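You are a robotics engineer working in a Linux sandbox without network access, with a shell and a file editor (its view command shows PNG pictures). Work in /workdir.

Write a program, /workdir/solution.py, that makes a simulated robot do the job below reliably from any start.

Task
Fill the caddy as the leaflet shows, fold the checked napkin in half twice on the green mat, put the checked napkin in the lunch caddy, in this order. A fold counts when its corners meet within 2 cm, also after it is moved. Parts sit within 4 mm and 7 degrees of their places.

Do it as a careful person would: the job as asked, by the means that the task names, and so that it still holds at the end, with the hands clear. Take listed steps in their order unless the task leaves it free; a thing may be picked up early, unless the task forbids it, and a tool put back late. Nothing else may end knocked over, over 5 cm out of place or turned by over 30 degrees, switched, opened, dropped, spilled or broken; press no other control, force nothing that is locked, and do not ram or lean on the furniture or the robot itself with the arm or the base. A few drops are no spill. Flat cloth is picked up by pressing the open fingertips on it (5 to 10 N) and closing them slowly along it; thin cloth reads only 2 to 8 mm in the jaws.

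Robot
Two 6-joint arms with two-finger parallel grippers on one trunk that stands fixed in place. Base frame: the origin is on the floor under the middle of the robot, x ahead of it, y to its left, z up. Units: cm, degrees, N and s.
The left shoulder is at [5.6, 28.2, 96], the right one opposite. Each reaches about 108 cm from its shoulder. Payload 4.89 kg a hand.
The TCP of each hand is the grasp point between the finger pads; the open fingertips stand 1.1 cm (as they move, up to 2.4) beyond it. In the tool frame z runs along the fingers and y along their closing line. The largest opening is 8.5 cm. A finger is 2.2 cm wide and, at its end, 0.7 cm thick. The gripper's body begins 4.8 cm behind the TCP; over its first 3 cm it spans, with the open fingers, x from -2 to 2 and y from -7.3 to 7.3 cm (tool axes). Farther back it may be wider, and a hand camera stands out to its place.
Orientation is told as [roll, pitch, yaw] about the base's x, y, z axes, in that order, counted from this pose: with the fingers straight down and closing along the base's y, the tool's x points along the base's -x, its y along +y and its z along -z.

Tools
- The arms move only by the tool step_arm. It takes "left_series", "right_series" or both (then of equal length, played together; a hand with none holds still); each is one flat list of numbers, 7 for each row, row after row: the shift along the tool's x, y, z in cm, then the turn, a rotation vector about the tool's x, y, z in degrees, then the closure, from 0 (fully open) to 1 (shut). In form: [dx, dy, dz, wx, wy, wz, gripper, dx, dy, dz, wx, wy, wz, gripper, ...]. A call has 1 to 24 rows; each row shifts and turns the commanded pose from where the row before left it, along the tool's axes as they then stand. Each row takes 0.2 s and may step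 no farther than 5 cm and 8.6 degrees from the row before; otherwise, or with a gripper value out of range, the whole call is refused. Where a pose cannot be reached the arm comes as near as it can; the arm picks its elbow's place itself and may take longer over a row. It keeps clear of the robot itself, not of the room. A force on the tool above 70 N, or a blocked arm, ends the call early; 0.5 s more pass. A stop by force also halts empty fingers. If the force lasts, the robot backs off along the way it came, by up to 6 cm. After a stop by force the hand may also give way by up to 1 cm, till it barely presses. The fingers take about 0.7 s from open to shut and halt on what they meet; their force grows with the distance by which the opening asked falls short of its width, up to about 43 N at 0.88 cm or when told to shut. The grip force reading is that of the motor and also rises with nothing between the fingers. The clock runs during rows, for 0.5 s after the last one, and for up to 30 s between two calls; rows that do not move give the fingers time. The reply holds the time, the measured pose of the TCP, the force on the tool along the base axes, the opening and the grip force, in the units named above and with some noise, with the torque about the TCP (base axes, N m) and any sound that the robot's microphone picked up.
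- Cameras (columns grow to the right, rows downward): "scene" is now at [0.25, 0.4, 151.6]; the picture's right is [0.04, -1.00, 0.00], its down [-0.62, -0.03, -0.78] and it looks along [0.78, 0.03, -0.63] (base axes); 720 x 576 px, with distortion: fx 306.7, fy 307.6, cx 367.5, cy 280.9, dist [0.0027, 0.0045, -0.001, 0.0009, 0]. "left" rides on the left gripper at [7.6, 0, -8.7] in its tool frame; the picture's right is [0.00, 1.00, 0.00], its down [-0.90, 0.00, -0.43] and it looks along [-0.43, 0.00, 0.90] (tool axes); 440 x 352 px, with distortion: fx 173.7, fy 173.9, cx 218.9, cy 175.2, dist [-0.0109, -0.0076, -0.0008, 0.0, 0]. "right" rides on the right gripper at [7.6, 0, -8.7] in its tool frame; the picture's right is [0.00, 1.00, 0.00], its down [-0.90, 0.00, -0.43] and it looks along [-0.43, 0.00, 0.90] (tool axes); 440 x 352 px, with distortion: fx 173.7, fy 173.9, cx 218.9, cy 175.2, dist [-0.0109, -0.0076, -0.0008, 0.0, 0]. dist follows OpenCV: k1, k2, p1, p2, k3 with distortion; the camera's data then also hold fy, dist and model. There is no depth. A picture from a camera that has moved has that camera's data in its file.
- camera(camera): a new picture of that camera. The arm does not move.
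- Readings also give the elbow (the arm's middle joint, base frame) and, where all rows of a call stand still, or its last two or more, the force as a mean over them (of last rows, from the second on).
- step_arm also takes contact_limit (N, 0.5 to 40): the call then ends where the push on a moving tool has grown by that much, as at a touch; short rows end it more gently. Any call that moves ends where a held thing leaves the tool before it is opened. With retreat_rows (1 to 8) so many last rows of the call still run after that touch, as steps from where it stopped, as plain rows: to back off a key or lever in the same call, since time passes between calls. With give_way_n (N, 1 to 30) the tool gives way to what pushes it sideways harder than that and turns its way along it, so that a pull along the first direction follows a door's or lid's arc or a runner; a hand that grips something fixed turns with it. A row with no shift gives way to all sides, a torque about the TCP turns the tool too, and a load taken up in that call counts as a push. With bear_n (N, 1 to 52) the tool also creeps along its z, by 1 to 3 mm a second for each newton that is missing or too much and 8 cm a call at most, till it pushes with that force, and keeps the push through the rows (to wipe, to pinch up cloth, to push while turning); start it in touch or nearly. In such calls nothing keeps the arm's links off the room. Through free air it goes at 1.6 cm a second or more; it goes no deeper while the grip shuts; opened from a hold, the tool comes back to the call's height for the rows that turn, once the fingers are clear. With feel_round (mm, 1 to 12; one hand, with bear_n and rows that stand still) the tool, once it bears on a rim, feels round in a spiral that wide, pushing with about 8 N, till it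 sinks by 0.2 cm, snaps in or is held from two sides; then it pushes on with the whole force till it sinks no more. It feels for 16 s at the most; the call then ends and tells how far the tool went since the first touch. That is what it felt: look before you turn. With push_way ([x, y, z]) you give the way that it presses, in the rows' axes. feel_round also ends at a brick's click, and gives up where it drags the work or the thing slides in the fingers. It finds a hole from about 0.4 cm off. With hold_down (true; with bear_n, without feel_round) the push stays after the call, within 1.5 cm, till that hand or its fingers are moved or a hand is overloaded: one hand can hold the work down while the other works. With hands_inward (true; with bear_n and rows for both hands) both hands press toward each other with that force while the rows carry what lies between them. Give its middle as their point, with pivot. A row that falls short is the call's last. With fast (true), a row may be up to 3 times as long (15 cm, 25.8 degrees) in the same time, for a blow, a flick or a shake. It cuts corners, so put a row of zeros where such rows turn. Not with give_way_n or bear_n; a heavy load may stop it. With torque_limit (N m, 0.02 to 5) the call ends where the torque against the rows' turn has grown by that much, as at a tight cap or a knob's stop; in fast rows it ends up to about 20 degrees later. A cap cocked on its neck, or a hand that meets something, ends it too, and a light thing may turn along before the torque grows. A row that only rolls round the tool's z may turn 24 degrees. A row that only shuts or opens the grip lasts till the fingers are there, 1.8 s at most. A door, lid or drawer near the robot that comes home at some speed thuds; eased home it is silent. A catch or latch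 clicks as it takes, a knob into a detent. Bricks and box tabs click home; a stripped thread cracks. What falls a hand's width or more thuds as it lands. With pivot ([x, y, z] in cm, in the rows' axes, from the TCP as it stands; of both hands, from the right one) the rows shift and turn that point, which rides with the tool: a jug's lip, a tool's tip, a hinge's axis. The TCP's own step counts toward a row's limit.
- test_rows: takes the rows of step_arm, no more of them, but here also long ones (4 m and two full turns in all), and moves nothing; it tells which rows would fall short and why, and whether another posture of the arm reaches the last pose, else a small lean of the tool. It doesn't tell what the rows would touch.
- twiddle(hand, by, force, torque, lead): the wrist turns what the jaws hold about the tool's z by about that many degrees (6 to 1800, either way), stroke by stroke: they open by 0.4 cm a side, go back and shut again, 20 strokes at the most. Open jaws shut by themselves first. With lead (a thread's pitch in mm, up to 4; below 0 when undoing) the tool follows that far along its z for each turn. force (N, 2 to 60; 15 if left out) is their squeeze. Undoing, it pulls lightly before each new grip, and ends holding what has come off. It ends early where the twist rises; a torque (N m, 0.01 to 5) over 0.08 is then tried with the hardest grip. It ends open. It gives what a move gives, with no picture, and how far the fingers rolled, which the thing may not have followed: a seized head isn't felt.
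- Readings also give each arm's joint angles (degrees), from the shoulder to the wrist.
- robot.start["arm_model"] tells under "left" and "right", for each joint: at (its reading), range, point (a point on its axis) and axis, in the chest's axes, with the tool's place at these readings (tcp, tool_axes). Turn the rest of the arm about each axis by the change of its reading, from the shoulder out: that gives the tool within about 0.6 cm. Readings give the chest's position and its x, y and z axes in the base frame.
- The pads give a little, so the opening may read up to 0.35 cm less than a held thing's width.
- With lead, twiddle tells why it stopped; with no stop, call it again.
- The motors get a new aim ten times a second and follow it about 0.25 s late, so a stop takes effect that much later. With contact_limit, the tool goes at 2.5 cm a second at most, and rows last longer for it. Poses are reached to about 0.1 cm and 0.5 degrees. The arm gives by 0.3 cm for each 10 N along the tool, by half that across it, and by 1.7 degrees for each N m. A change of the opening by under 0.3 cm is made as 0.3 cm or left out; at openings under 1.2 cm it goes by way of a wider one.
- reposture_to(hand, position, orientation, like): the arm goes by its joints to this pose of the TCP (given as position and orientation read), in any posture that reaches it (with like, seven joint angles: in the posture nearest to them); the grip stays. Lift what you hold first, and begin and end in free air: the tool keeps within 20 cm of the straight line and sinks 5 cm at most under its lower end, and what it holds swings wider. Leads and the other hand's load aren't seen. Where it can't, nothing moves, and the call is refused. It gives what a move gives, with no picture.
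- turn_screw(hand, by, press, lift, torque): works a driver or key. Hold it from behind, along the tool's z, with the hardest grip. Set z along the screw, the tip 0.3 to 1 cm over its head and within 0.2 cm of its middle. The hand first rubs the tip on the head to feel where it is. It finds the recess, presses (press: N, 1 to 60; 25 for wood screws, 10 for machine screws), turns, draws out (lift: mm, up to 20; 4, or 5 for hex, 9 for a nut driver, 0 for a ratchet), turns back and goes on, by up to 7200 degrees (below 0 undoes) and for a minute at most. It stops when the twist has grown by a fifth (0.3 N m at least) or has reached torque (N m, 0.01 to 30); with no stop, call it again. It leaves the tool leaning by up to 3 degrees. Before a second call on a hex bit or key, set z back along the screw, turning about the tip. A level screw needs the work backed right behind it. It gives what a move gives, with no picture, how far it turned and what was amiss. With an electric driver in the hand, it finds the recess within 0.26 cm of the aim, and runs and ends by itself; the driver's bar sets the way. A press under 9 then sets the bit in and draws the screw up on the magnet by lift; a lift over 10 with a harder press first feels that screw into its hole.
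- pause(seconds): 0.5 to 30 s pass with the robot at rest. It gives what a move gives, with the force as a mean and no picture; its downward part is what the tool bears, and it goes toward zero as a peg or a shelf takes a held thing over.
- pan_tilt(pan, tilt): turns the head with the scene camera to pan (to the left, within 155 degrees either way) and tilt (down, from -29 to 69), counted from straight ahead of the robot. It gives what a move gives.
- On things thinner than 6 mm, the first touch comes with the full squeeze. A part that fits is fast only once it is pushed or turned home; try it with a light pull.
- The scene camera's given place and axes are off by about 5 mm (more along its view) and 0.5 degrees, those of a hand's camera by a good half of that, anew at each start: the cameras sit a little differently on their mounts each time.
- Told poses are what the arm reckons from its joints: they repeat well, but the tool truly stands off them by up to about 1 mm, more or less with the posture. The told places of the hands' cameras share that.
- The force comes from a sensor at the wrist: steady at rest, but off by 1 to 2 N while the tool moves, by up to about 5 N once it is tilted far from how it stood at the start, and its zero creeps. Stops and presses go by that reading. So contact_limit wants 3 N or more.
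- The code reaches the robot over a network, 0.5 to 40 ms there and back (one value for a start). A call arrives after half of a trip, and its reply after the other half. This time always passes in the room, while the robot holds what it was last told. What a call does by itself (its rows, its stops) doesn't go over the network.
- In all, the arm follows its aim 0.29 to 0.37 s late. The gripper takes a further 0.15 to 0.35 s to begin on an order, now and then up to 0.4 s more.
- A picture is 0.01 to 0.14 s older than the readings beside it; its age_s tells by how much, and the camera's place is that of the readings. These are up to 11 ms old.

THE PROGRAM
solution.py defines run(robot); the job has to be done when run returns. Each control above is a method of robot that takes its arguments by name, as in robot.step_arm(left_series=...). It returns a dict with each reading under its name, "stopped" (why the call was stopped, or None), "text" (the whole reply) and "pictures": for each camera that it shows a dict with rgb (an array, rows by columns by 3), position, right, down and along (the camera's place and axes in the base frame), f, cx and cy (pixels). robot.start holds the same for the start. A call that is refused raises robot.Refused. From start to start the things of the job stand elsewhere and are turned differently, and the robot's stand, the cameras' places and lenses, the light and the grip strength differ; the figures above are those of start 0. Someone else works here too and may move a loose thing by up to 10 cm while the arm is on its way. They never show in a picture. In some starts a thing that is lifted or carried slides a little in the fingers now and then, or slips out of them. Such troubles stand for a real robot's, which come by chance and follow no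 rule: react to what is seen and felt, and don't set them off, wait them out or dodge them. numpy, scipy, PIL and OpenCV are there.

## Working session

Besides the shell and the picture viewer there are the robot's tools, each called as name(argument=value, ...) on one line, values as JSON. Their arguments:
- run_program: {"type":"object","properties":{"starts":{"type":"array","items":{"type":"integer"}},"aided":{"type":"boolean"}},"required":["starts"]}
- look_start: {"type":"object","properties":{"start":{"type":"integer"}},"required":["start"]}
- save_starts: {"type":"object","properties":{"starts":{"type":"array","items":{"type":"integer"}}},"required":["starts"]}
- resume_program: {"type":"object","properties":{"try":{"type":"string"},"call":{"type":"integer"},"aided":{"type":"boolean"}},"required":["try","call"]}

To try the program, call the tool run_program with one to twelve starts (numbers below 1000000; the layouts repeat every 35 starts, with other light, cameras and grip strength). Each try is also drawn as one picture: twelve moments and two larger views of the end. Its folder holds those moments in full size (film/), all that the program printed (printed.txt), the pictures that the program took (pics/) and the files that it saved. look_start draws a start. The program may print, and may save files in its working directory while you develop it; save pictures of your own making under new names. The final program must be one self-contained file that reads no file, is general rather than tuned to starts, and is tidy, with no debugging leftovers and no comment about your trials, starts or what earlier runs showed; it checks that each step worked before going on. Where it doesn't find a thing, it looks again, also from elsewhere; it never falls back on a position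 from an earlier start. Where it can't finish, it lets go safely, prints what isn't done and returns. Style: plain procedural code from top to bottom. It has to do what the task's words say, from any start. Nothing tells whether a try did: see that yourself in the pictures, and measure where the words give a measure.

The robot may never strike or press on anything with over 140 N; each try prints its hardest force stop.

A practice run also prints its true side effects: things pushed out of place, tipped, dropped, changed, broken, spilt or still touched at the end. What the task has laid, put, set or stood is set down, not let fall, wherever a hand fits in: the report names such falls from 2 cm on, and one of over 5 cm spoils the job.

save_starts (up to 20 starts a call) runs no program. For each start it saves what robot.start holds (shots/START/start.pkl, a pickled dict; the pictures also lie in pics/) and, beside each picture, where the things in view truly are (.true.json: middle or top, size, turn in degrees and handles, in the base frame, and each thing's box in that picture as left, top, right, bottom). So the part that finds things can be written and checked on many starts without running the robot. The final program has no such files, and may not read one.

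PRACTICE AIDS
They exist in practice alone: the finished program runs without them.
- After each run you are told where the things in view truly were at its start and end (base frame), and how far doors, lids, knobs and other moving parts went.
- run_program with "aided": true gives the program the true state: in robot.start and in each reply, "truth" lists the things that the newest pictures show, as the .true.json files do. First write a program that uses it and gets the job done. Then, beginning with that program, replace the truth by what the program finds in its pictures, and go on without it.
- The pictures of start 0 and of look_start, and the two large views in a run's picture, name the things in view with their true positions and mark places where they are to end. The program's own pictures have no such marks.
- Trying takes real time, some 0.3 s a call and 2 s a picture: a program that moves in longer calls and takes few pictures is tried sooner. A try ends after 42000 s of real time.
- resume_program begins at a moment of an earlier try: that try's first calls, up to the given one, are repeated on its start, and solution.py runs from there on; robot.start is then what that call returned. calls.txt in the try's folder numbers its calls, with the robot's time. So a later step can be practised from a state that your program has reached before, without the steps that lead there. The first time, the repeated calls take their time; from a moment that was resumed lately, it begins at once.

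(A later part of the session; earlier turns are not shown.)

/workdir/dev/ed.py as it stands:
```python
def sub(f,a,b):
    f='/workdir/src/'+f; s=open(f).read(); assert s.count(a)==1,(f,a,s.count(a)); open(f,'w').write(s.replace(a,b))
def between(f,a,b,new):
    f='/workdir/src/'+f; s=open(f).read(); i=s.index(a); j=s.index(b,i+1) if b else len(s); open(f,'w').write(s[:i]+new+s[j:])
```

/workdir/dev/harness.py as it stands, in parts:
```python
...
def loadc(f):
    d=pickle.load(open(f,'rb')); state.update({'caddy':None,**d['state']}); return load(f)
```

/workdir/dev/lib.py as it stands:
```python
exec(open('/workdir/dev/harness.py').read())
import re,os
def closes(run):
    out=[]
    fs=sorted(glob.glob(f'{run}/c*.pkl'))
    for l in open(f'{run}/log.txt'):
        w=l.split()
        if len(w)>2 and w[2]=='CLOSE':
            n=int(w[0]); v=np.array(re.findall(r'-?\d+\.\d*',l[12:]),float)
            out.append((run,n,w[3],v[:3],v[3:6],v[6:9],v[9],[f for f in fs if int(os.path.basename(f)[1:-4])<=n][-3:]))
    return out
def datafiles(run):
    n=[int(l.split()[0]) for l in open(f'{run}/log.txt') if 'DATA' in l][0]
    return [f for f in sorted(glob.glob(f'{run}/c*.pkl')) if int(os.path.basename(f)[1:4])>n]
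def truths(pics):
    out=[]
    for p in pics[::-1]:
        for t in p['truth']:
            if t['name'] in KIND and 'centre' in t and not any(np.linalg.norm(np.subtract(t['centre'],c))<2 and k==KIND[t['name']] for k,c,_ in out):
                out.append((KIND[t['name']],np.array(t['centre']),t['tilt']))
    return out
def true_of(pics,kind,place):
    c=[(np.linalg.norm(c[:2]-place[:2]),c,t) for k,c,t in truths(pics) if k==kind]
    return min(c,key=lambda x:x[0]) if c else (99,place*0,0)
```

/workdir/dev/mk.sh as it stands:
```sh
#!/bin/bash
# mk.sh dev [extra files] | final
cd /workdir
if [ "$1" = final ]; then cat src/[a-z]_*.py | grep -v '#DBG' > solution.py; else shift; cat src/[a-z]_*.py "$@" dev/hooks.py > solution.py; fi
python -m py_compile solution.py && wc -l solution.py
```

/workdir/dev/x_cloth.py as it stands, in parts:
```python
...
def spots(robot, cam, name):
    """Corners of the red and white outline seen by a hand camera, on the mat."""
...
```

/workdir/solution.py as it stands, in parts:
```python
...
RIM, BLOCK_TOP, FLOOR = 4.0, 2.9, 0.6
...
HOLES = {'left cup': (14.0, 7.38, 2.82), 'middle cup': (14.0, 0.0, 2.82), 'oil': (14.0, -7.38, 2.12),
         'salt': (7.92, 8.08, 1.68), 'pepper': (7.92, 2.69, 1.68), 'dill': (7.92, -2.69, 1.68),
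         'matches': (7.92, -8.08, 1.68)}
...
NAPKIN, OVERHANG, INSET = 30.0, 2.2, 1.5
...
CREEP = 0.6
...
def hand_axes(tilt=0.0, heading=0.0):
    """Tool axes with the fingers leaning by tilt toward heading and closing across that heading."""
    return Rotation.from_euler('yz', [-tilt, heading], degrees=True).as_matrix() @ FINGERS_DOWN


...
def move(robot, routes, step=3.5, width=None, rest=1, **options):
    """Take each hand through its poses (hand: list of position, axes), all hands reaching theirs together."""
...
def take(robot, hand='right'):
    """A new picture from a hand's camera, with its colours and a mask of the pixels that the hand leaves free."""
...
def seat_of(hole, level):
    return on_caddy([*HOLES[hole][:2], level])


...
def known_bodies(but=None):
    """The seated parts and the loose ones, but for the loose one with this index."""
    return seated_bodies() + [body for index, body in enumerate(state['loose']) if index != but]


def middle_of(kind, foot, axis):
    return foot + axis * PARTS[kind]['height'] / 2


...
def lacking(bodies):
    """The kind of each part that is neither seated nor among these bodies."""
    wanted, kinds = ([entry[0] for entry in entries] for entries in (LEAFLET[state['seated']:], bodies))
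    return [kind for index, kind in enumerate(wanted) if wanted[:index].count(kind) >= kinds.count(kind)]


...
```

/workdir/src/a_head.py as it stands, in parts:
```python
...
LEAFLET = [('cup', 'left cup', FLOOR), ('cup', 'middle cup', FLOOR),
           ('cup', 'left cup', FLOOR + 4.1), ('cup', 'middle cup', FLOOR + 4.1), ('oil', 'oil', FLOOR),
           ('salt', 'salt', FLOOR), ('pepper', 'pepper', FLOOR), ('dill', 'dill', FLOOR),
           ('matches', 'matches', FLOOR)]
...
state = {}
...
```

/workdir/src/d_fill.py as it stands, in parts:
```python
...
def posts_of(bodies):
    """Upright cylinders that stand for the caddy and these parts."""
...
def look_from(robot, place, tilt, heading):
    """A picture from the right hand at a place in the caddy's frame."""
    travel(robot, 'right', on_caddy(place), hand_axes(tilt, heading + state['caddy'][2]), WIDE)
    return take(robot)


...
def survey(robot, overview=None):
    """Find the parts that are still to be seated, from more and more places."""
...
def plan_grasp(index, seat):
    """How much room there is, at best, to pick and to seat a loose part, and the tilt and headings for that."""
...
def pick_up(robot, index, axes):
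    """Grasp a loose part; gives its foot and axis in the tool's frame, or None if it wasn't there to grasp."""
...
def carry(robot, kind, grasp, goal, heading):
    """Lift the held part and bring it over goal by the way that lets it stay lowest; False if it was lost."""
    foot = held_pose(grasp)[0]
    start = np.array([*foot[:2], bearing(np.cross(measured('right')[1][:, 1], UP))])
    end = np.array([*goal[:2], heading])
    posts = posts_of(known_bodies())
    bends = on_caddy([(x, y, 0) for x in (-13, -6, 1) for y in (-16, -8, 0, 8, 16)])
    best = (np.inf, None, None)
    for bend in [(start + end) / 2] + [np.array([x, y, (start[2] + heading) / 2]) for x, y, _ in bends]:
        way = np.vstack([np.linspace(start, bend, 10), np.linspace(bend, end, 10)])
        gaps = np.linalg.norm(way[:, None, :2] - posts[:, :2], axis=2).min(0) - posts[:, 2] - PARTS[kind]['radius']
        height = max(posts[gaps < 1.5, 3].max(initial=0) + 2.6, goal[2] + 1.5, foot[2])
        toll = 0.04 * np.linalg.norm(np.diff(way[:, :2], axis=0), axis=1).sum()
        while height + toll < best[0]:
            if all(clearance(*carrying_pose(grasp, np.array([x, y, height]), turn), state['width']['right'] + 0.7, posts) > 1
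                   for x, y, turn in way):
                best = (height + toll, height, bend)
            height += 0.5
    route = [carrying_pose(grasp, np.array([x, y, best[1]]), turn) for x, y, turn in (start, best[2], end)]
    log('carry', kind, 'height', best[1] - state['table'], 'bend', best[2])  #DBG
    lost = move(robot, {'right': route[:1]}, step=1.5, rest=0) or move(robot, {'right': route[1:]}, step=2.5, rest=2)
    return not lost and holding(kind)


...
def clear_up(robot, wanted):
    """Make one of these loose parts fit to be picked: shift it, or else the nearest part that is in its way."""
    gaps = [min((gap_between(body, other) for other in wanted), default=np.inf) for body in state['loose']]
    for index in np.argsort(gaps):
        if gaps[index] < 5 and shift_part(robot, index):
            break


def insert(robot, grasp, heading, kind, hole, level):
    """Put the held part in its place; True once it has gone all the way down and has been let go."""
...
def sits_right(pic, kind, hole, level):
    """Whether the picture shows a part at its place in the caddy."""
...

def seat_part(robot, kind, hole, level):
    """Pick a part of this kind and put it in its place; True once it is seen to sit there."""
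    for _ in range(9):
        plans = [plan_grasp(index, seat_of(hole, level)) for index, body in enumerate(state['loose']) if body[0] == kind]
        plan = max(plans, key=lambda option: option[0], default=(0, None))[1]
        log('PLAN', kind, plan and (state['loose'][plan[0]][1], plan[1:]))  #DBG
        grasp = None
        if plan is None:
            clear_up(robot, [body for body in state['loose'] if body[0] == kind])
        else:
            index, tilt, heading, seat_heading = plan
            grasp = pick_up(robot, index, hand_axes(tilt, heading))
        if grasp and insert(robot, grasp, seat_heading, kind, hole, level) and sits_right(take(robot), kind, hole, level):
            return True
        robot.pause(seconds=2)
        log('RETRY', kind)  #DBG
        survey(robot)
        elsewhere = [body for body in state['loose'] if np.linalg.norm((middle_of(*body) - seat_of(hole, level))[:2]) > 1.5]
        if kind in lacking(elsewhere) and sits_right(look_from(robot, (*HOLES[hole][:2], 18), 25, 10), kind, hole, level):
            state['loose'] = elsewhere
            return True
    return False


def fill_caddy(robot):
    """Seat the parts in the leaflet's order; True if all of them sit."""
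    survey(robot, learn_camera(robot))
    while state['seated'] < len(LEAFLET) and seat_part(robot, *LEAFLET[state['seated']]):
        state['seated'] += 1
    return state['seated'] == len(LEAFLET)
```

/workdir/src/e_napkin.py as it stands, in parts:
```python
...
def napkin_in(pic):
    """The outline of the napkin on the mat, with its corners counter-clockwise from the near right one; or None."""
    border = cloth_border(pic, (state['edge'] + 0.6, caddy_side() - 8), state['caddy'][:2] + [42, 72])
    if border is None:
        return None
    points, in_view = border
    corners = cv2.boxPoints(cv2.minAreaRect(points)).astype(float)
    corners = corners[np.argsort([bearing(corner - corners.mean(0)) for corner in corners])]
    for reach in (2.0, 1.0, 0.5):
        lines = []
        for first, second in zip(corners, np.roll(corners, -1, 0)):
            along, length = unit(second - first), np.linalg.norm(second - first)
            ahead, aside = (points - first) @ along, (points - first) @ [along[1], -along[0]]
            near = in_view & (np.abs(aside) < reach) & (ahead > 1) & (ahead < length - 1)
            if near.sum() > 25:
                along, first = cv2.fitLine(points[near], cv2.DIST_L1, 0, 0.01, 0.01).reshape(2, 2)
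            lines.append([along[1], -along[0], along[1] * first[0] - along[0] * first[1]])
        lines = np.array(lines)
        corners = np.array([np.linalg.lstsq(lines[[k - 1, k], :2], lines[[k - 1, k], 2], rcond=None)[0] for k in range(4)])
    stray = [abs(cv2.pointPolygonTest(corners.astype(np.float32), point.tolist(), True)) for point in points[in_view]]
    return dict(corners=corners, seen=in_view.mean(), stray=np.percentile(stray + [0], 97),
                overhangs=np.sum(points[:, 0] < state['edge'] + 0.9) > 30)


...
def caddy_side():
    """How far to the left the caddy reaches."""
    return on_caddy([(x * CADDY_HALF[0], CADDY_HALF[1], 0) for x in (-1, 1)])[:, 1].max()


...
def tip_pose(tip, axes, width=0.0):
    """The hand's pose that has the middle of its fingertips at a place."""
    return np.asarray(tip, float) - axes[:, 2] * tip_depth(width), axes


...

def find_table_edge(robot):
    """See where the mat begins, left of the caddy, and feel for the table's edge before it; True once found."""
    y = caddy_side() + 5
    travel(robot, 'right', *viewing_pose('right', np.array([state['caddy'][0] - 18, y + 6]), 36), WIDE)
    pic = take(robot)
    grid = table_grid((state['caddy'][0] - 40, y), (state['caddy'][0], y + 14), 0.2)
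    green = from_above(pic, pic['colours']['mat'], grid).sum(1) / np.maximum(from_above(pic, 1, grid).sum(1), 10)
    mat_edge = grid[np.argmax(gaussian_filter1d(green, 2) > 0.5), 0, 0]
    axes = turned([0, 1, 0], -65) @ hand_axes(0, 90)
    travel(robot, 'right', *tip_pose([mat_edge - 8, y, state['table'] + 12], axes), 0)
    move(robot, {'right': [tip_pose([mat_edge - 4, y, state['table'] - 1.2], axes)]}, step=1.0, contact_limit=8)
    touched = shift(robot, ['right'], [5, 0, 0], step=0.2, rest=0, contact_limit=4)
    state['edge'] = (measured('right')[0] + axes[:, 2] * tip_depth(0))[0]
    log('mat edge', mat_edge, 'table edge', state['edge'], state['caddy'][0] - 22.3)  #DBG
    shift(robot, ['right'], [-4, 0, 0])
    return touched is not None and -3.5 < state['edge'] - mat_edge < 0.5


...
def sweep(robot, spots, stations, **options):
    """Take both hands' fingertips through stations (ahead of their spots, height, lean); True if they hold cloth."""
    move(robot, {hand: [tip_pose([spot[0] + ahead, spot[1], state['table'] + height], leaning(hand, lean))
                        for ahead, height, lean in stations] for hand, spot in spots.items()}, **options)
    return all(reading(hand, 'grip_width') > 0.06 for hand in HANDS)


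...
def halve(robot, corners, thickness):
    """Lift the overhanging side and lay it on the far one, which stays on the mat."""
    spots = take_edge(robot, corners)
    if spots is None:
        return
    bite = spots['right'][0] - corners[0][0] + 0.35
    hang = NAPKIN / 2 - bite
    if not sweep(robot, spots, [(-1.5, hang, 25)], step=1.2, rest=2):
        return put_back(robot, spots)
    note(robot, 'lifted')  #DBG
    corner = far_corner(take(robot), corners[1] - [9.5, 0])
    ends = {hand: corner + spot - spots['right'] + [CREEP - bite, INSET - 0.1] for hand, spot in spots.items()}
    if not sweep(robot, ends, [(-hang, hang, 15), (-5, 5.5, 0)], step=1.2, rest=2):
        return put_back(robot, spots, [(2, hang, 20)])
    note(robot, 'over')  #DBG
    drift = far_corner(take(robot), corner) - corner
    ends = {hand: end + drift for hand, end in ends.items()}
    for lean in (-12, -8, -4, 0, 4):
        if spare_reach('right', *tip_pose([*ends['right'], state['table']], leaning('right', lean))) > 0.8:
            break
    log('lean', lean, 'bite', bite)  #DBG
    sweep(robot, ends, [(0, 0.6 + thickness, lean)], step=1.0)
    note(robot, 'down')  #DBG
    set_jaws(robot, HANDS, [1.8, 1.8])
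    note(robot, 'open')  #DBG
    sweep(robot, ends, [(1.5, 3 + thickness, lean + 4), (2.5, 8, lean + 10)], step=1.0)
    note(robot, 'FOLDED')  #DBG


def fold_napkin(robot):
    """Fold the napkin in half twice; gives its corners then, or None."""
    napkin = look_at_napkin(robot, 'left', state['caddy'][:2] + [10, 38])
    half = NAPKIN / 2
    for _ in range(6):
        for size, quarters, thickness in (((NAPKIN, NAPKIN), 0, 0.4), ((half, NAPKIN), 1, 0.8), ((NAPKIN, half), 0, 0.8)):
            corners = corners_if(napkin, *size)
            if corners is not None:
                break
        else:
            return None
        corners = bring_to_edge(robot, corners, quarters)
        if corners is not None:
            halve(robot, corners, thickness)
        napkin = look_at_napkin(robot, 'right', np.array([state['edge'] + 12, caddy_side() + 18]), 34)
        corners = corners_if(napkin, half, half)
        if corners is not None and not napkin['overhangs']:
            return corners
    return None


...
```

View /workdir/runs/035_start530/film.png

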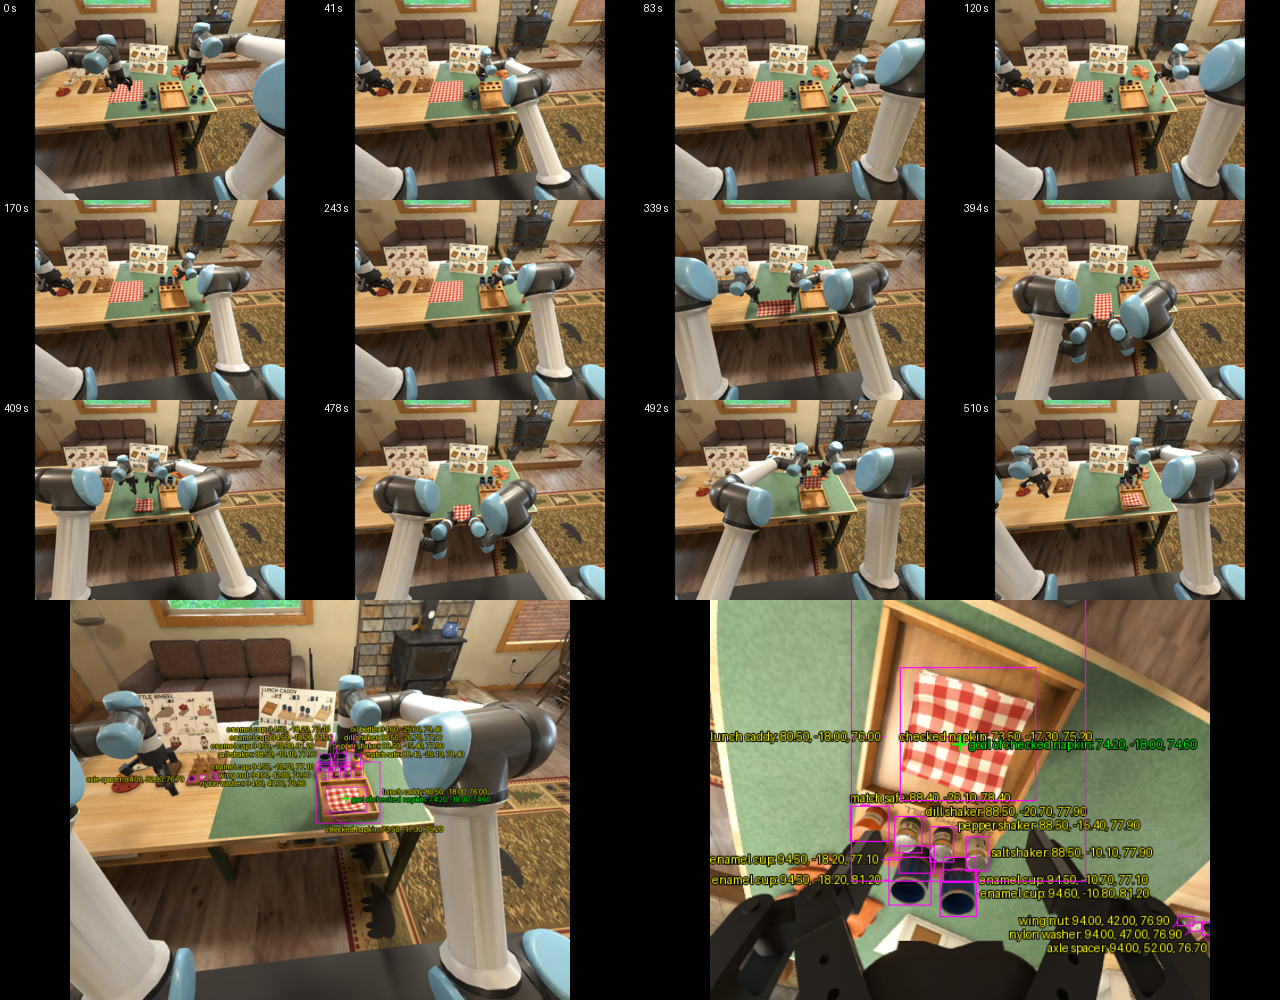

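```bash
cd /workdir; for s in 519 527 530 538 541 547; do echo == $s; grep -B4 -A0 "RETRY" runs/035_start$s/log.txt | cut -c1-170; grep LOOSE runs/035_start$s/log.txt | cut -c1-330; done
```

```text
== 519
 38   67.1 sits cup [-0.01 -0.01  0.  ] 0.84 1.00
 38   67.1 PLAN cup ([77.51  4.01 73.92] (20 45 10))
 40   69.6 there cup [-0.02 -0.01  0.  ] 0.70 0.98
 42   75.0 there cup [ 0.43 -0.12  0.  ] 0.15 0.16
 43   75.0 RETRY cup
 24   34.0 LOOSE ((matches [ 70.92 -39.65] 1.00) (cup [70.89 11.34] 1.00) (oil [ 77.47 -28.34] 1.00) (cup [77.51  4.01] 1.00) (cup [ 79.5  -35.95] 1.00) (pepper [90.11  4.83] 1.00) (salt [68.58  3.18] 1.00) (dill [81.91 11.13] 1.00) (cup [ 69.18 -29.26] 1.00))
 57   98.2 LOOSE ((matches [ 70.93 -39.64] 1.00) (oil [ 77.49 -28.32] 1.00) (dill [81.98 11.15] 1.00) (cup [84.63  6.54] 1.00) (cup [ 79.51 -35.94] 1.00) (salt [68.61  3.18] 1.00) (pepper [90.08  4.85] 1.00) (cup [ 69.19 -29.28] 1.00))
== 527
 21   33.5 there cup [0.01 0.02 0.  ] 0.68 1.00
 22   35.5 grip 5.31 28.70
 22   35.5 carry cup height 9.30 bend [80.94  4.35  9.98]
 23   37.5 STOP stopped in row 7 (right hand): the held thing left the tool; the commanded pose is now the measured one
 24   37.5 RETRY cup
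--
 79  147.6 at it w (8.53 7.16) ([ 58.   50.  102.9] [63.8  9.7 75.4])
 81  147.6    true cup (63.50 9.10 76.70) rel [0.12 0.33 0.11] tilt 90 yaw -23.00
 82  149.9 rest cup ways (True False) lean -48.81 513 (6.22 ([ 70.45 -13.1   77.4 ] -10.00))
 86  166.2 set down w (8.53 5.31) ([ 58.   50.  102.9] [ 68.9 -12.8  76.2])
 90  169.7 RETRY cup
 17   23.4 LOOSE ((cup [67.48 14.45] 1.00) (matches [ 71.42 -39.29] 1.00) (oil [ 78.81 -33.04] 1.00) (cup [81.39  3.01] 1.00) (salt [71.87  5.72] 1.00) (dill [80.87  9.82] 1.00) (cup [ 71.67 -32.42] 1.00) (cup [ 83.37 -39.68] 1.00) (pepper [88.73  3.44] 1.00))
 36   56.9 LOOSE ((oil [ 78.8  -33.07] 1.00) (matches [ 71.4  -39.33] 1.00) (cup [81.39  3.01] 1.00) (cup [ 71.65 -32.44] 1.00) (salt [71.86  5.71] 1.00) (dill [80.87  9.82] 1.00) (cup [ 83.34 -39.7 ] 1.00) (pepper [88.71  3.43] 1.00) (cup [64.45 11.31] 0.02))
 96  180.6 LOOSE ((matches [ 71.42 -39.32] 1.00) (oil [ 78.82 -33.06] 1.00) (dill [80.88  9.82] 1.00) (salt [71.87  5.71] 1.00) (cup [ 70.44 -13.11] 1.00) (pepper [88.71  3.42] 1.00))
== 530
 56  101.3 lowered cup short -0.02 (1.20 -0.10 0.80) 5.36
 59  104.1 sits cup [ 0.09 -0.14  0.  ] 0.82 0.94
 59  104.1 PLAN cup ([79.22 -1.29 73.95] (20 55 45))
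 61  106.9 there cup [-0.01 -0.01  0.  ] 0.68 0.99
 63  111.7 RETRY cup
 17   23.8 LOOSE ((oil [ 81.43 -36.57] 1.00) (cup [69.82  7.08] 1.00) (matches [ 69.66 -43.81] 1.00) (cup [ 81.66 -45.03] 1.00) (cup [79.22 -1.29] 1.00) (pepper [87.67 -0.01] 1.00) (cup [ 71.6  -35.93] 1.00) (salt [67.42 -2.06] 1.00) (dill [81.91  5.29] 1.00))
 70  123.7 LOOSE ((oil [ 81.44 -36.57] 1.00) (matches [ 69.67 -43.82] 1.00) (cup [76.2  2.4] 1.00) (pepper [87.7  0. ] 1.00) (salt [67.41 -2.07] 1.00) (dill [81.88  5.28] 1.00))
== 538
 17   23.0 LOOSE ((cup [71.13 12.72] 1.00) (matches [ 73.68 -37.95] 1.00) (oil [ 81.66 -32.48] 1.00) (cup [77.18  3.63] 1.00) (salt [67.42  4.97] 1.00) (cup [ 73.14 -30.6
 17   23.0 PLAN cup ([71.13 12.72 74.12] (20 20 10))
 19   28.0 there cup [ 0.01 -0.01  0.  ] 0.68 0.99
 21   33.1 there cup [ 0.18 -0.35  0.  ] 0.16 0.00
 22   33.1 RETRY cup
 17   23.0 LOOSE ((cup [71.13 12.72] 1.00) (matches [ 73.68 -37.95] 1.00) (oil [ 81.66 -32.48] 1.00) (cup [77.18  3.63] 1.00) (salt [67.42  4.97] 1.00) (cup [ 73.14 -30.67] 1.00) (pepper [88.35  5.66] 1.00) (cup [ 83.55 -39.69] 1.00) (dill [81.33 10.94] 1.00))
 29   45.6 LOOSE ((cup [65.28 16.6 ] 1.00) (oil [ 81.64 -32.46] 1.00) (matches [ 73.67 -37.94] 1.00) (salt [67.42  5.  ] 1.00) (cup [77.18  3.65] 1.00) (cup [ 73.13 -30.65] 1.00) (pepper [88.37  5.69] 1.00) (cup [ 83.54 -39.66] 1.00) (dill [81.36 10.96] 1.00))
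== 541
 43   69.8 sits cup [ 0.05 -0.07  0.  ] 0.84 1.00
 43   69.8 PLAN cup ([72.1  12.82 74.04] (20 55 10))
 45   73.2 there cup [0.02 0.03 0.  ] 0.76 0.99
 47   78.4 there cup [-0.49 -0.26  0.  ] 0.21 0.01
 48   78.4 RETRY cup
 17   23.0 LOOSE ((oil [ 82.25 -32.29] 1.00) (cup [ 81.7 -39.7] 1.00) (cup [72.1  12.82] 1.00) (cup [80.18  3.88] 1.00) (salt [70.84  6.08] 1.00) (matches [ 70.72 -39.12] 1.00) (cup [ 70.58 -32.27] 1.00) (dill [79.99 10.77] 1.00) (pepper [87.14  3.26] 1.00))
 55   90.8 LOOSE ((cup [68.77 20.01] 1.00) (oil [ 82.26 -32.27] 1.00) (cup [80.2  3.9] 1.00) (matches [ 70.73 -39.11] 1.00) (cup [ 70.58 -32.28] 1.00) (salt [70.88  6.08] 1.00) (dill [80.   10.79] 1.00) (pepper [87.15  3.26] 1.00))
== 547
118  217.8 held dill 0.79 [0.01 0.62] 0.77
118  217.8 track [80.35 -8.06  0.08] 0.96
120  223.8 lowered dill short -0.01 (-0.10 0.40 0.30) 3.13
123  227.2 sits dill [-0.05  0.16  0.  ] 0.38 0.34
124  227.2 RETRY dill
 17   23.0 LOOSE ((matches [ 72.08 -34.98] 1.00) (oil [ 78.78 -24.91] 1.00) (dill [78.08 16.52] 1.00) (cup [70.2  20.68] 1.00) (cup [80.05  9.15] 1.00) (cup [ 69.6  -26.56] 1.00) (cup [ 81.73 -33.35] 1.00) (salt [70.17  8.98] 1.00) (pepper [90.96  8.13] 1.00))
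140  252.8 LOOSE ((matches [ 72.08 -34.97] 1.00))
```

```bash
cd /workdir; dev/mk.sh final; awk 'length>120{print FNR": "length": "$0}' solution.py; python - <<'E'
import re,ast
s=open('solution.py').read()
t=ast.parse(s)
names=[n.name for n in t.body if isinstance(n,(ast.FunctionDef,ast.ClassDef))]
for n in t.body:
    if isinstance(n,ast.Assign):
        for x in ast.walk(n.targets[0]):
            if isinstance(x,ast.Name): names.append(x.id)
print([n for n in names if len(re.findall(r'\b'+n+r'\b',s))<2])
for f in t.body:
    if isinstance(f,ast.FunctionDef):
        st={x.id for x in ast.walk(f) if isinstance(x,ast.Name) and isinstance(x.ctx,ast.Store)}|{a.arg for a in f.args.args}
        ld={x.id for x in ast.walk(f) if isinstance(x,ast.Name) and isinstance(x.ctx,ast.Load)}
        if st-ld-{'_'}: print(f.name,st-ld-{'_'})
E
grep -nE "log\(|note\(|peek\(|DBG|truth|open\(" solution.py; python -m pyflakes solution.py 2>&1 | head
```

```text
1542 solution.py
956: 125:             if all(clearance(*carrying_pose(grasp, np.array([x, y, height]), turn), state['width']['right'] + 0.7, posts) > 1
1035: 121:     """The pose and opening that grasp a fallen part across its axis, if possible so that it can be stood up; or None."""
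1040: 124:     for heading, tilt, roll in itertools.product(headings[::len(headings) // 12 + 1], range(-45, 46, 5), range(-24, 25, 8)):
1157: 121:         plans = [plan_grasp(index, seat_of(hole, level)) for index, body in enumerate(state['loose']) if body[0] == kind]
1165: 122:         if grasp and insert(robot, grasp, seat_heading, kind, hole, level) and sits_right(take(robot), kind, hole, level):
1169: 124:         elsewhere = [body for body in state['loose'] if np.linalg.norm((middle_of(*body) - seat_of(hole, level))[:2]) > 1.5]
1170: 122:         if kind in lacking(elsewhere) and sits_right(look_from(robot, (*HOLES[hole][:2], 18), 25, 10), kind, hole, level):
1228: 123:         corners = np.array([np.linalg.lstsq(lines[[k - 1, k], :2], lines[[k - 1, k], 2], rcond=None)[0] for k in range(4)])
1352: 131:         if not quarters and abs(centre[0] - goal[0]) + abs(np.radians(skew)) * width / 2 < 0.65 and abs(centre[1] - goal[1]) < 1.5:
1442: 122:         for size, quarters, thickness in (((NAPKIN, NAPKIN), 0, 0.4), ((half, NAPKIN), 1, 0.8), ((NAPKIN, half), 0, 0.8)):
1472: 122:     sweep(robot, ends, [(hang, hang + FLOOR + 0.6, 20), (hang - 4, hang + FLOOR - 2, 22), (0, FLOOR + 1.3, 23)], step=1.2)
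[]
299:    logs = np.log((pixels + 6) / (ground + 6))
705:            bends = gaussian_filter1d(np.log(np.maximum(profiles, 0) + 6), 2, axis=1, order=2)[:, 5:-5]
python3.13: No module named pyflakes
```

```bash
cd /workdir; cat runs/03[345]_*/log.txt | grep ' sits ' | python -c "
import sys,re,numpy as np,collections
d=collections.defaultdict(list)
for l in sys.stdin:
    w=l.split(); n=[float(x) for x in re.findall(r'-?\d+\.\d*',l)]
    d[w[3]].append((n[-2],n[-1],np.hypot(n[1],n[2])))
for k,v in d.items():
    v=np.array(v); print(k,len(v),'share',np.sort(v[:,0])[:8],'col',np.sort(v[:,1])[:6],'off',np.sort(v[:,2])[-4:].round(2))
"; grep -h ' sits ' runs/02[5-9]_*/log.txt runs/03[0-2]_*/log.txt 2>/dev/null | awk '$(NF-1)<0.42 || $NF<0.2' | head -30; sed -n '/ 124 /,/ 145 /p' runs/035_start547/log.txt | cut -c1-160
```

```text
cup 100 share [0.69 0.73 0.73 0.74 0.74 0.75 0.77 0.77] col [0.58 0.75 0.86 0.87 0.87 0.9 ] off [0.21 0.21 0.22 0.22]
oil 25 share [0.84 0.84 0.84 0.84 0.84 0.86 0.89 0.89] col [1. 1. 1. 1. 1. 1.] off [0.12 0.12 0.19 0.2 ]
salt 25 share [0.69 0.7  0.7  0.7  0.71 0.72 0.72 0.73] col [0.63 0.63 0.68 0.7  0.71 0.72] off [0.15 0.16 0.2  0.21]
pepper 25 share [0.4  0.47 0.5  0.53 0.55 0.55 0.55 0.57] col [0.33 0.35 0.44 0.47 0.49 0.5 ] off [0.19 0.19 0.19 0.21]
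dill 26 share [0.38 0.42 0.42 0.45 0.5  0.5  0.5  0.53] col [0.16 0.17 0.17 0.17 0.2  0.24] off [0.17 0.17 0.18 0.22]
matches 25 share [0.63 0.67 0.7  0.73 0.73 0.77 0.77 0.77] col [0.99 1.   1.   1.   1.   1.  ] off [0.13 0.14 0.16 0.16]
121  229.1 sits dill [-0.07 -0.04  0.  ] 0.40 0.79
 56  108.3 sits cup [-0.12 -0.06  0.  ] 0.25 0.00
101  201.4 sits cup [-0.29 -0.06  0.  ] 0.26 0.71
120  243.9 sits cup [-0.13 -0.17  0.  ] 0.32 0.72
139  286.4 sits cup [-0.12 -0.15  0.  ] 0.27 0.71
158  328.0 sits cup [-0.38 -0.    0.  ] 0.24 0.67
177  370.6 sits cup [-0.15 -0.12  0.  ] 0.35 0.71
196  411.9 sits cup [-0.35 -0.02  0.  ] 0.23 0.71
215  453.8 sits cup [-0.27 -0.17  0.  ] 0.31 0.69
```

```bash
cd /workdir; grep -n -A8 "RETRY dill" runs/035_start547/log.txt | cut -c1-160; grep "sits dill" runs/035_start547/log.txt; cat dev/harness.py | head -60; cat dev/t26.py | head -40
```

```text
106:124  227.2 RETRY dill
107-126  232.3 track [80.36 -8.05 -0.04] 0.88
108-130  238.1   cand matches [ 72.08 -34.97  73.98] 0.83 TAKEN
109-130  238.1   cand matches [107.05 -25.23  73.98] 0.25 
110-140  252.8 LOOSE ((matches [ 72.08 -34.97] 1.00))
111-142  256.1 sits dill [0.02 0.13 0.  ] 0.60 0.99
112-142  256.1 PLAN matches ([ 72.08 -34.97  73.98] (20 55 55))
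113-144  259.2 there matches [-0.04  0.01  0.  ] 0.90 0.98
114-146  264.4    true matches (72.10 -34.90 77.80) rel [ 0.11  0.07 -2.83] tilt 0 yaw -68.00
123  227.2 sits dill [-0.05  0.16  0.  ] 0.38 0.34
142  256.1 sits dill [0.02 0.13 0.  ] 0.60 0.99
"""Load the sources with a fake robot that replays saved pictures."""
import pickle,glob,numpy as np,sys,time,cv2
np.set_printoptions(precision=2,suppress=True,linewidth=170)
VERB=[False]
def log(*a):
    if VERB[0]: print(*a)
for f in sorted(glob.glob('/workdir/src/[a-z]_*.py')): exec(compile(open(f).read(),f,'exec'))
class Fake:
    def __init__(s,d): s.d=d
    def camera(s,camera): return {'pictures':{camera:s.d['pic']}}
def load(f,cam='right'):
    d=pickle.load(open(f,'rb')); state['reply']=d['r']; p=take(Fake(d),d.get('cam',cam))
    tr=d.get('truth'); p['truth']=(tr['things'] if isinstance(tr,dict) else tr) or []; p['r']=d['r']; p['d']=d
    return p
def reset(): state.update(mount=np.zeros(6),table=74.0,caddy=None); state['mat colour']=np.array([120,140,100.],np.float32)
KIND={'enamel cup':'cup','oil bottle':'oil','salt shaker':'salt','pepper shaker':'pepper','dill shaker':'dill','match safe':'matches'}
PAL={'mat':(60,140,60),'blue':(0,0,255),'black':(0,0,0),'green':(0,255,0),'grey':(200,200,200),'yellow':(255,255,0),'orange':(255,128,0),'red':(255,0,0),'wood':(160,120,70)}
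def labels(p): return sum(p['colours'][k][...,None]*np.array(PAL[k]) for k in PAL)
def save(ims,cols,out='/workdir/dev/a.png',flip=True):
    ims=[np.clip(i,0,255).astype(np.uint8)[::-1,::-1] if flip else np.clip(i,0,255).astype(np.uint8) for i in ims]
    while len(ims)%cols: ims.append(ims[0]*0)
    cv2.imwrite(out,np.vstack([np.hstack(ims[i:i+cols]) for i in range(0,len(ims),cols)])[...,::-1])
def report_loose(): log('LOOSE',[(k,f[:2].round(2)) for k,f,a in state['loose']])
def truth_parts(p): return [(KIND[t['name']],np.array(t['centre'])-UP*PARTS[KIND[t['name']]]['height']/2) for t in p['truth'] if t['name'] in KIND and 'centre' in t]
def loadc(f):
    d=pickle.load(open(f,'rb')); state.update({'caddy':None,**d['state']}); return load(f)
exec(open('/workdir/dev/lib.py').read())
ims=[]
for a in sys.argv[1:]:
    run,n=a.split(':')
    c=[c for c in closes('runs/'+run) if c[1]==int(n)][0]
    pics=[loadc(f) for f in c[7]]
    v=views_of(pics,c[3],known_bodies())
    w,body=fit_anyhow(v,c[2],c[3]); print(a,c[3],middle_of(*body),body[2],w,true_of(pics,c[2],c[3]))
    for p,fr in v:
        x,y=project(p,c[3]).astype(int)
        for k,im in enumerate((p['rgb'],labels(p))):
            im=im*np.where(fr,1,0.6 if k else 1)[...,None]
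            im=np.pad(im,((60,60),(60,60),(0,0)))[y+5:y+115,x+5:x+115]; im=cv2.resize(im.astype(np.float32),None,fx=2,fy=2,interpolation=cv2.INTER_CUBIC)
            if k==0:
                for q in project(p,part_outline(p,*body)[0]): cv2.circle(im,tuple(((q-[x-55,y-55])*2+.5).astype(int).tolist()),1,(255,0,255),-1)
            ims.append(im)
save(ims,6)
```

```bash
cd /workdir; cat > dev/t35.py <<'E'
exec(open('/workdir/dev/harness.py').read())
import collections
out=[]
def log(*a):
    if a[0]=='sits': out.append((a[3],a[4],np.linalg.norm(a[2])))
neg=collections.defaultdict(list)
for run in sys.argv[1:]:
    for l in open(run+'/log.txt'):
        if ' sits ' in l:
            n=int(l.split()[0]); p=loadc(f'{run}/c{n:03d}.pkl'); k=state['seated']
            if k+1<9:
                state['seated']=k+1; sits_right(p,*LEAFLET[k+1]); neg[k+1].append(out[-1])
for k,v in sorted(neg.items()):
    v=np.array(v); print(LEAFLET[k],len(v),'share',np.sort(v[:,0])[-5:],'col',np.sort(v[:,1])[-5:], 'pass now',np.sum((v[:,0]>0.38)&(v[:,1]>0.1)&(v[:,2]<0.45)),'pass .3',np.sum((v[:,0]>0.3)&(v[:,1]>0.1)&(v[:,2]<0.45)))
E
python dev/t35.py runs/03[345]_*
```

```text
('cup', 'middle cup', 0.6) 25 share [0.27 0.27 0.29 0.29 0.34] col [0.   0.   0.   0.   0.01] pass now 0 pass .3 0
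('cup', 'left cup', 4.699999999999999) 25 share [0.35 0.37 0.4  0.4  0.42] col [0. 0. 0. 0. 0.] pass now 0 pass .3 0
('cup', 'middle cup', 4.699999999999999) 25 share [0.31 0.31 0.32 0.39 0.42] col [0.44 0.44 0.45 0.46 0.57] pass now 2 pass .3 4
('oil', 'oil', 0.6) 25 share [0.34 0.34 0.36 0.36 0.39] col [0. 0. 0. 0. 0.] pass now 0 pass .3 0
('salt', 'salt', 0.6) 25 share [0.35 0.35 0.38 0.38 0.4 ] col [0.03 0.03 0.05 0.09 0.14] pass now 0 pass .3 0
('pepper', 'pepper', 0.6) 25 share [0.42 0.42 0.42 0.45 0.45] col [0. 0. 0. 0. 0.] pass now 0 pass .3 0
('dill', 'dill', 0.6) 25 share [0.42 0.42 0.42 0.45 0.45] col [0.   0.01 0.03 0.1  0.14] pass now 0 pass .3 2
('matches', 'matches', 0.6) 26 share [0.37 0.37 0.37 0.47 0.53] col [0.6  0.61 0.69 0.7  0.73] pass now 1 pass .3 8
```

```bash
cd /workdir; python - <<'E'
exec(open('/workdir/dev/ed.py').read())
sub('e_napkin.py',"""    ends = {hand: corner + spot - spots['right'] + [CREEP - bite, INSET - 0.1] for hand, spot in spots.items()}
""","""    aim = corner + [CREEP - bite, INSET - thickness / 2]
    ends = {hand: aim + spot - spots['right'] for hand, spot in spots.items()}
""")
sub('d_fill.py',"""    posts = posts_of(known_bodies())
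    bends =""","""    posts, width = posts_of(known_bodies()), state['width']['right'] + 0.7
    bends =""")
sub('d_fill.py',"turn), state['width']['right'] + 0.7, posts) > 1","turn), width, posts) > 1")
sub('d_fill.py','"""The pose and opening that grasp a fallen part across its axis, if possible so that it can be stood up; or None."""','"""The pose and opening that grasp a fallen part across its axis, at best so that it can be stood up; or None."""')
sub('d_fill.py',"""    for heading, tilt, roll in itertools.product(headings[::len(headings) // 12 + 1], range(-45, 46, 5), range(-24, 25, 8)):
""","""    headings = headings[::len(headings) // 12 + 1]
    for heading, tilt, roll in itertools.product(headings, range(-45, 46, 5), range(-24, 25, 8)):
""")
between('d_fill.py','def seat_part(','def fill_caddy','''def seat_part(robot, kind, hole, level):
    """Pick a part of this kind and put it in its place; True once it is seen to sit there."""
    step = (kind, hole, level)
    for _ in range(9):
        plans = [plan_grasp(index, seat_of(hole, level))
                 for index, body in enumerate(state['loose']) if body[0] == kind]
        plan = max(plans, key=lambda option: option[0], default=(0, None))[1]
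        log('PLAN', kind, plan and (state['loose'][plan[0]][1], plan[1:]))  #DBG
        if plan is None:
            clear_up(robot, [body for body in state['loose'] if body[0] == kind])
        else:
            index, tilt, heading, seat_heading = plan
            grasp = pick_up(robot, index, hand_axes(tilt, heading))
            if grasp and insert(robot, grasp, seat_heading, *step) and sits_right(take(robot), *step):
                return True
        robot.pause(seconds=2)
        log('RETRY', kind)  #DBG
        survey(robot)
        seat = seat_of(hole, level)
        elsewhere = [body for body in state['loose'] if np.linalg.norm((middle_of(*body) - seat)[:2]) > 1.5]
        if kind in lacking(elsewhere) and sits_right(look_from(robot, (*HOLES[hole][:2], 18), 25, 10), *step):
            state['loose'] = elsewhere
            return True
    return False


''')
sub('e_napkin.py',"""        lines = np.array(lines)
        corners = np.array([np.linalg.lstsq(lines[[k - 1, k], :2], lines[[k - 1, k], 2], rcond=None)[0] for k in range(4)])
""","""        pairs = np.stack([np.roll(lines, 1, 0), lines], 1)
        corners = np.array([np.linalg.lstsq(pair[:, :2], pair[:, 2], rcond=None)[0] for pair in pairs])
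""")
sub('e_napkin.py',"""        if not quarters and abs(centre[0] - goal[0]) + abs(np.radians(skew)) * width / 2 < 0.65 and abs(centre[1] - goal[1]) < 1.5:
""","""        ahead, aside = np.abs(centre - goal)
        if not quarters and ahead + abs(np.radians(skew)) * width / 2 < 0.65 and aside < 1.5:
""")
sub('e_napkin.py',"""    half = NAPKIN / 2
    for _ in range(6):
        for size, quarters, thickness in (((NAPKIN, NAPKIN), 0, 0.4), ((half, NAPKIN), 1, 0.8), ((NAPKIN, half), 0, 0.8)):
""","""    half = NAPKIN / 2
    stages = [((NAPKIN, NAPKIN), 0, 0.4), ((half, NAPKIN), 1, 0.8), ((NAPKIN, half), 0, 0.8)]
    for _ in range(6):
        for size, quarters, thickness in stages:
""")
sub('e_napkin.py',"""    sweep(robot, ends, [(hang, hang + FLOOR + 0.6, 20), (hang - 4, hang + FLOOR - 2, 22), (0, FLOOR + 1.3, 23)], step=1.2)
""","""    laying = [(hang, hang + FLOOR + 0.6, 20), (hang - 4, hang + FLOOR - 2, 22), (0, FLOOR + 1.3, 23)]
    sweep(robot, ends, laying, step=1.2)
""")
E
dev/mk.sh final; awk 'length>120{print FNR": "length": "$0}' solution.py; grep -n "pause" solution.py; sed -n '/^def play/,/^def move/p' solution.py; tail -45 solution.py
```

```text
1549 solution.py
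1169:        robot.pause(seconds=2)
def play(robot, ways, **options):
    """Run ways (hand: list of position, axes, opening) together; returns why they were stopped, or None."""
    last = {hand: measured(hand) for hand in ways}
    for first in range(0, len(next(iter(ways.values()))), 24):
        series = {}
        for hand, way in ways.items():
            rows = []
            for position, axes, width in way[first:first + 24]:
                here, here_axes = last[hand]
                rows += [*here_axes.T @ (position - here),
                         *Rotation.from_matrix(here_axes.T @ axes).as_rotvec(degrees=True), 1 - width / WIDE]
                last[hand], state['width'][hand] = (position, axes), width
            series[f'{hand}_series'] = [float(number) for number in rows]
        state['reply'] = robot.step_arm(**series, **options)
        stop = state['reply']['stopped']
        if stop and ('passed its limit' in stop or 'blocked' in stop):
            raise GiveUp('an arm has run into something')
        if stop or any(np.linalg.norm(measured(hand)[0] - last[hand][0]) > 3 for hand in ways):
            return stop or 'a row fell short'
    return None


def move(robot, routes, step=3.5, width=None, rest=1, **options):
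        corners, quarters = corners_if(look_at_napkin(robot, 'right', corners.mean(0)), NAPKIN / 2, NAPKIN / 2), 0
        if corners is None:
            break
    return False


# ---------------------------------------------------------------- the job

def let_go(robot):
    """Set down whatever the hands still hold, and raise them clear."""
    for hand in HANDS:
        width = reading(hand, 'grip_width')
        if width > 0.06 and reading(hand, 'gripper_force') > 5:
            shift(robot, [hand], UP * (state['table'] + 3 - measured(hand)[0][2]), step=0.5, rest=0, contact_limit=4)
            set_jaws(robot, [hand], [min(width + 1.5, WIDE)] * 2)
        position, axes = measured(hand)
        if position[2] < state['table'] + 12:
            move(robot, {hand: [within_reach(hand, [*position[:2], state['table'] + 17], axes)]}, step=2.0)


def do_job(robot, undone):
    """Take the steps in their order, and strike each one off the list once it is seen to have worked."""
    move(robot, {'left': [([58, 50, 104], hand_axes())]})
    if not fill_caddy(robot):
        return
    undone.pop(0)
    corners = fold_napkin(robot) if find_table_edge(robot) else None
    if corners is None:
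        return
    undone.pop(0)
    if stow_napkin(robot, corners):
        undone.pop(0)


def run(robot):
    state.update({'reply': robot.start, 'width': {hand: WIDE for hand in HANDS}, 'mount': np.zeros(6), 'table': 74.0,
                  'mat colour': np.array([120, 145, 105], np.float32), 'caddy': None, 'seated': 0, 'loose': [],
                  'first views': []})
    undone = ['filling the caddy', 'folding the napkin', 'putting the napkin in the caddy']
    try:
        do_job(robot, undone)
    except (robot.Refused, GiveUp) as trouble:
        print(f'Stopped: {trouble}')
    let_go(robot)
    print(f'Not done: {", ".join(undone)}.' if undone else 'Done.')
```

```bash
cd /workdir; python - <<'E'
exec(open('/workdir/dev/ed.py').read())
sub('d_fill.py',"        robot.pause(seconds=2)\n","        robot.pause(seconds=2)  # a part that has dropped must be at rest to be measured\n")
sub('e_napkin.py','''def find_table_edge(robot):
    """See where the mat begins, left of the caddy, and feel for the table's edge before it; True once found."""
    y = caddy_side() + 5
''','''def find_table_edge(robot, aside):
    """See where the mat begins, so far left of the caddy, and feel for the table's edge before it; True once found."""
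    y = caddy_side() + aside
''')
sub('e_napkin.py','''    move(robot, {'right': [tip_pose([mat_edge - 4, y, state['table'] - 1.2], axes)]}, step=1.0, contact_limit=8)
''','''    if move(robot, {'right': [tip_pose([mat_edge - 4, y, state['table'] - 1.2], axes)]}, step=1.0, contact_limit=8):
        return False
''')
sub('z_run.py',"    corners = fold_napkin(robot) if find_table_edge(robot) else None\n","    corners = fold_napkin(robot) if any(find_table_edge(robot, aside) for aside in (5, 12, 8)) else None\n")
E
grep -B3 "mat edge" runs/03[345]_*/log.txt | grep -E "STOP|STRAYED" | head; grep -h "mat edge" runs/03[345]_*/log.txt | head -30; dev/mk.sh final; awk 'length>120{print FNR": "length": "$0}' solution.py; cp solution.py dev/final_036.py; md5sum solution.py
```

```text
142  274.1 mat edge 59.69 table edge 58.34 58.19
143  277.7 mat edge 59.93 table edge 58.35 58.23
148  295.4 mat edge 60.08 table edge 58.35 58.18
166  301.4 mat edge 64.68 table edge 63.38 63.18
152  292.9 mat edge 59.77 table edge 58.36 58.07
142  263.6 mat edge 59.95 table edge 58.41 58.25
141  266.6 mat edge 59.86 table edge 58.33 58.16
198  379.3 mat edge 59.73 table edge 58.33 58.03
146  285.5 mat edge 60.05 table edge 58.36 58.15
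259  524.1 mat edge 60.01 table edge 58.39 58.11
143  279.5 mat edge 60.07 table edge 58.35 58.17
141  275.1 mat edge 60.10 table edge 58.30 58.20
141  275.0 mat edge 59.77 table edge 58.32 58.07
142  268.7 mat edge 59.77 table edge 58.33 58.07
143  279.3 mat edge 60.09 table edge 58.40 58.19
164  295.8 mat edge 59.92 table edge 58.32 58.22
171  320.1 mat edge 59.90 table edge 58.34 58.00
181  343.4 mat edge 60.00 table edge 58.36 58.10
155  287.2 mat edge 60.09 table edge 58.35 58.19
142  264.8 mat edge 64.92 table edge 63.34 63.22
141  275.9 mat edge 60.00 table edge 58.36 58.10
156  287.1 mat edge 60.18 table edge 58.37 58.28
165  302.6 mat edge 60.06 table edge 58.34 58.36
160  297.7 mat edge 59.73 table edge 58.35 58.03
143  261.6 mat edge 60.03 table edge 58.36 58.13
1550 solution.py
36743384c71604651a58e429b5c8e84a  solution.py
```

```bash
cd /workdir; sed -n 136,146p runs/035_start551/calls.txt | cut -c1-200; for d in runs/03[345]_*; do n=$(grep "mat edge" $d/log.txt | awk '{print $1}'); awk -v n=$n '$1+0==n-1' $d/calls.txt | cut -c1-140; done
```

```text
136 243.1 s step_arm
137 244.9 s step_arm
138 244.9 s camera
139 248.2 s step_arm
140 248.2 s camera
141 251.8 s step_arm
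142 258.1 s step_arm
143 261.6 s step_arm
144 262.8 s step_arm
145 264.6 s step_arm
146 267.8 s step_arm
141 270.4 s step_arm
142 274.0 s step_arm
147 291.9 s step_arm
165 297.5 s step_arm
151 289.3 s step_arm
141 260.1 s step_arm
140 263.1 s step_arm
197 375.6 s step_arm
145 282.1 s step_arm
258 520.6 s step_arm
142 276.1 s step_arm
140 271.7 s step_arm
140 271.3 s step_arm
141 265.1 s step_arm
142 275.9 s step_arm
163 292.3 s step_arm
170 316.5 s step_arm
180 339.9 s step_arm
154 283.7 s step_arm
141 261.1 s step_arm
140 272.3 s step_arm
155 283.7 s step_arm
164 299.0 s step_arm
159 293.9 s step_arm
142 258.1 s step_arm
```

```bash
cd /workdir; for d in runs/03[345]_*; do n=$(grep "mat edge" $d/log.txt | awk '{print $1}'); awk -v n=$n '$1+0==n-2{a=$2} $1+0==n-1{printf "%.1f ", $2-a}' $d/calls.txt; done; echo
```

```text
6.3 6.3 6.4 6.4 6.3 6.3 6.2 6.2 6.4 6.3 6.4 6.3 6.3 6.3 6.4 6.3 6.4 6.3 6.2 6.2 6.4 6.3 6.2 6.5 6.3 
```

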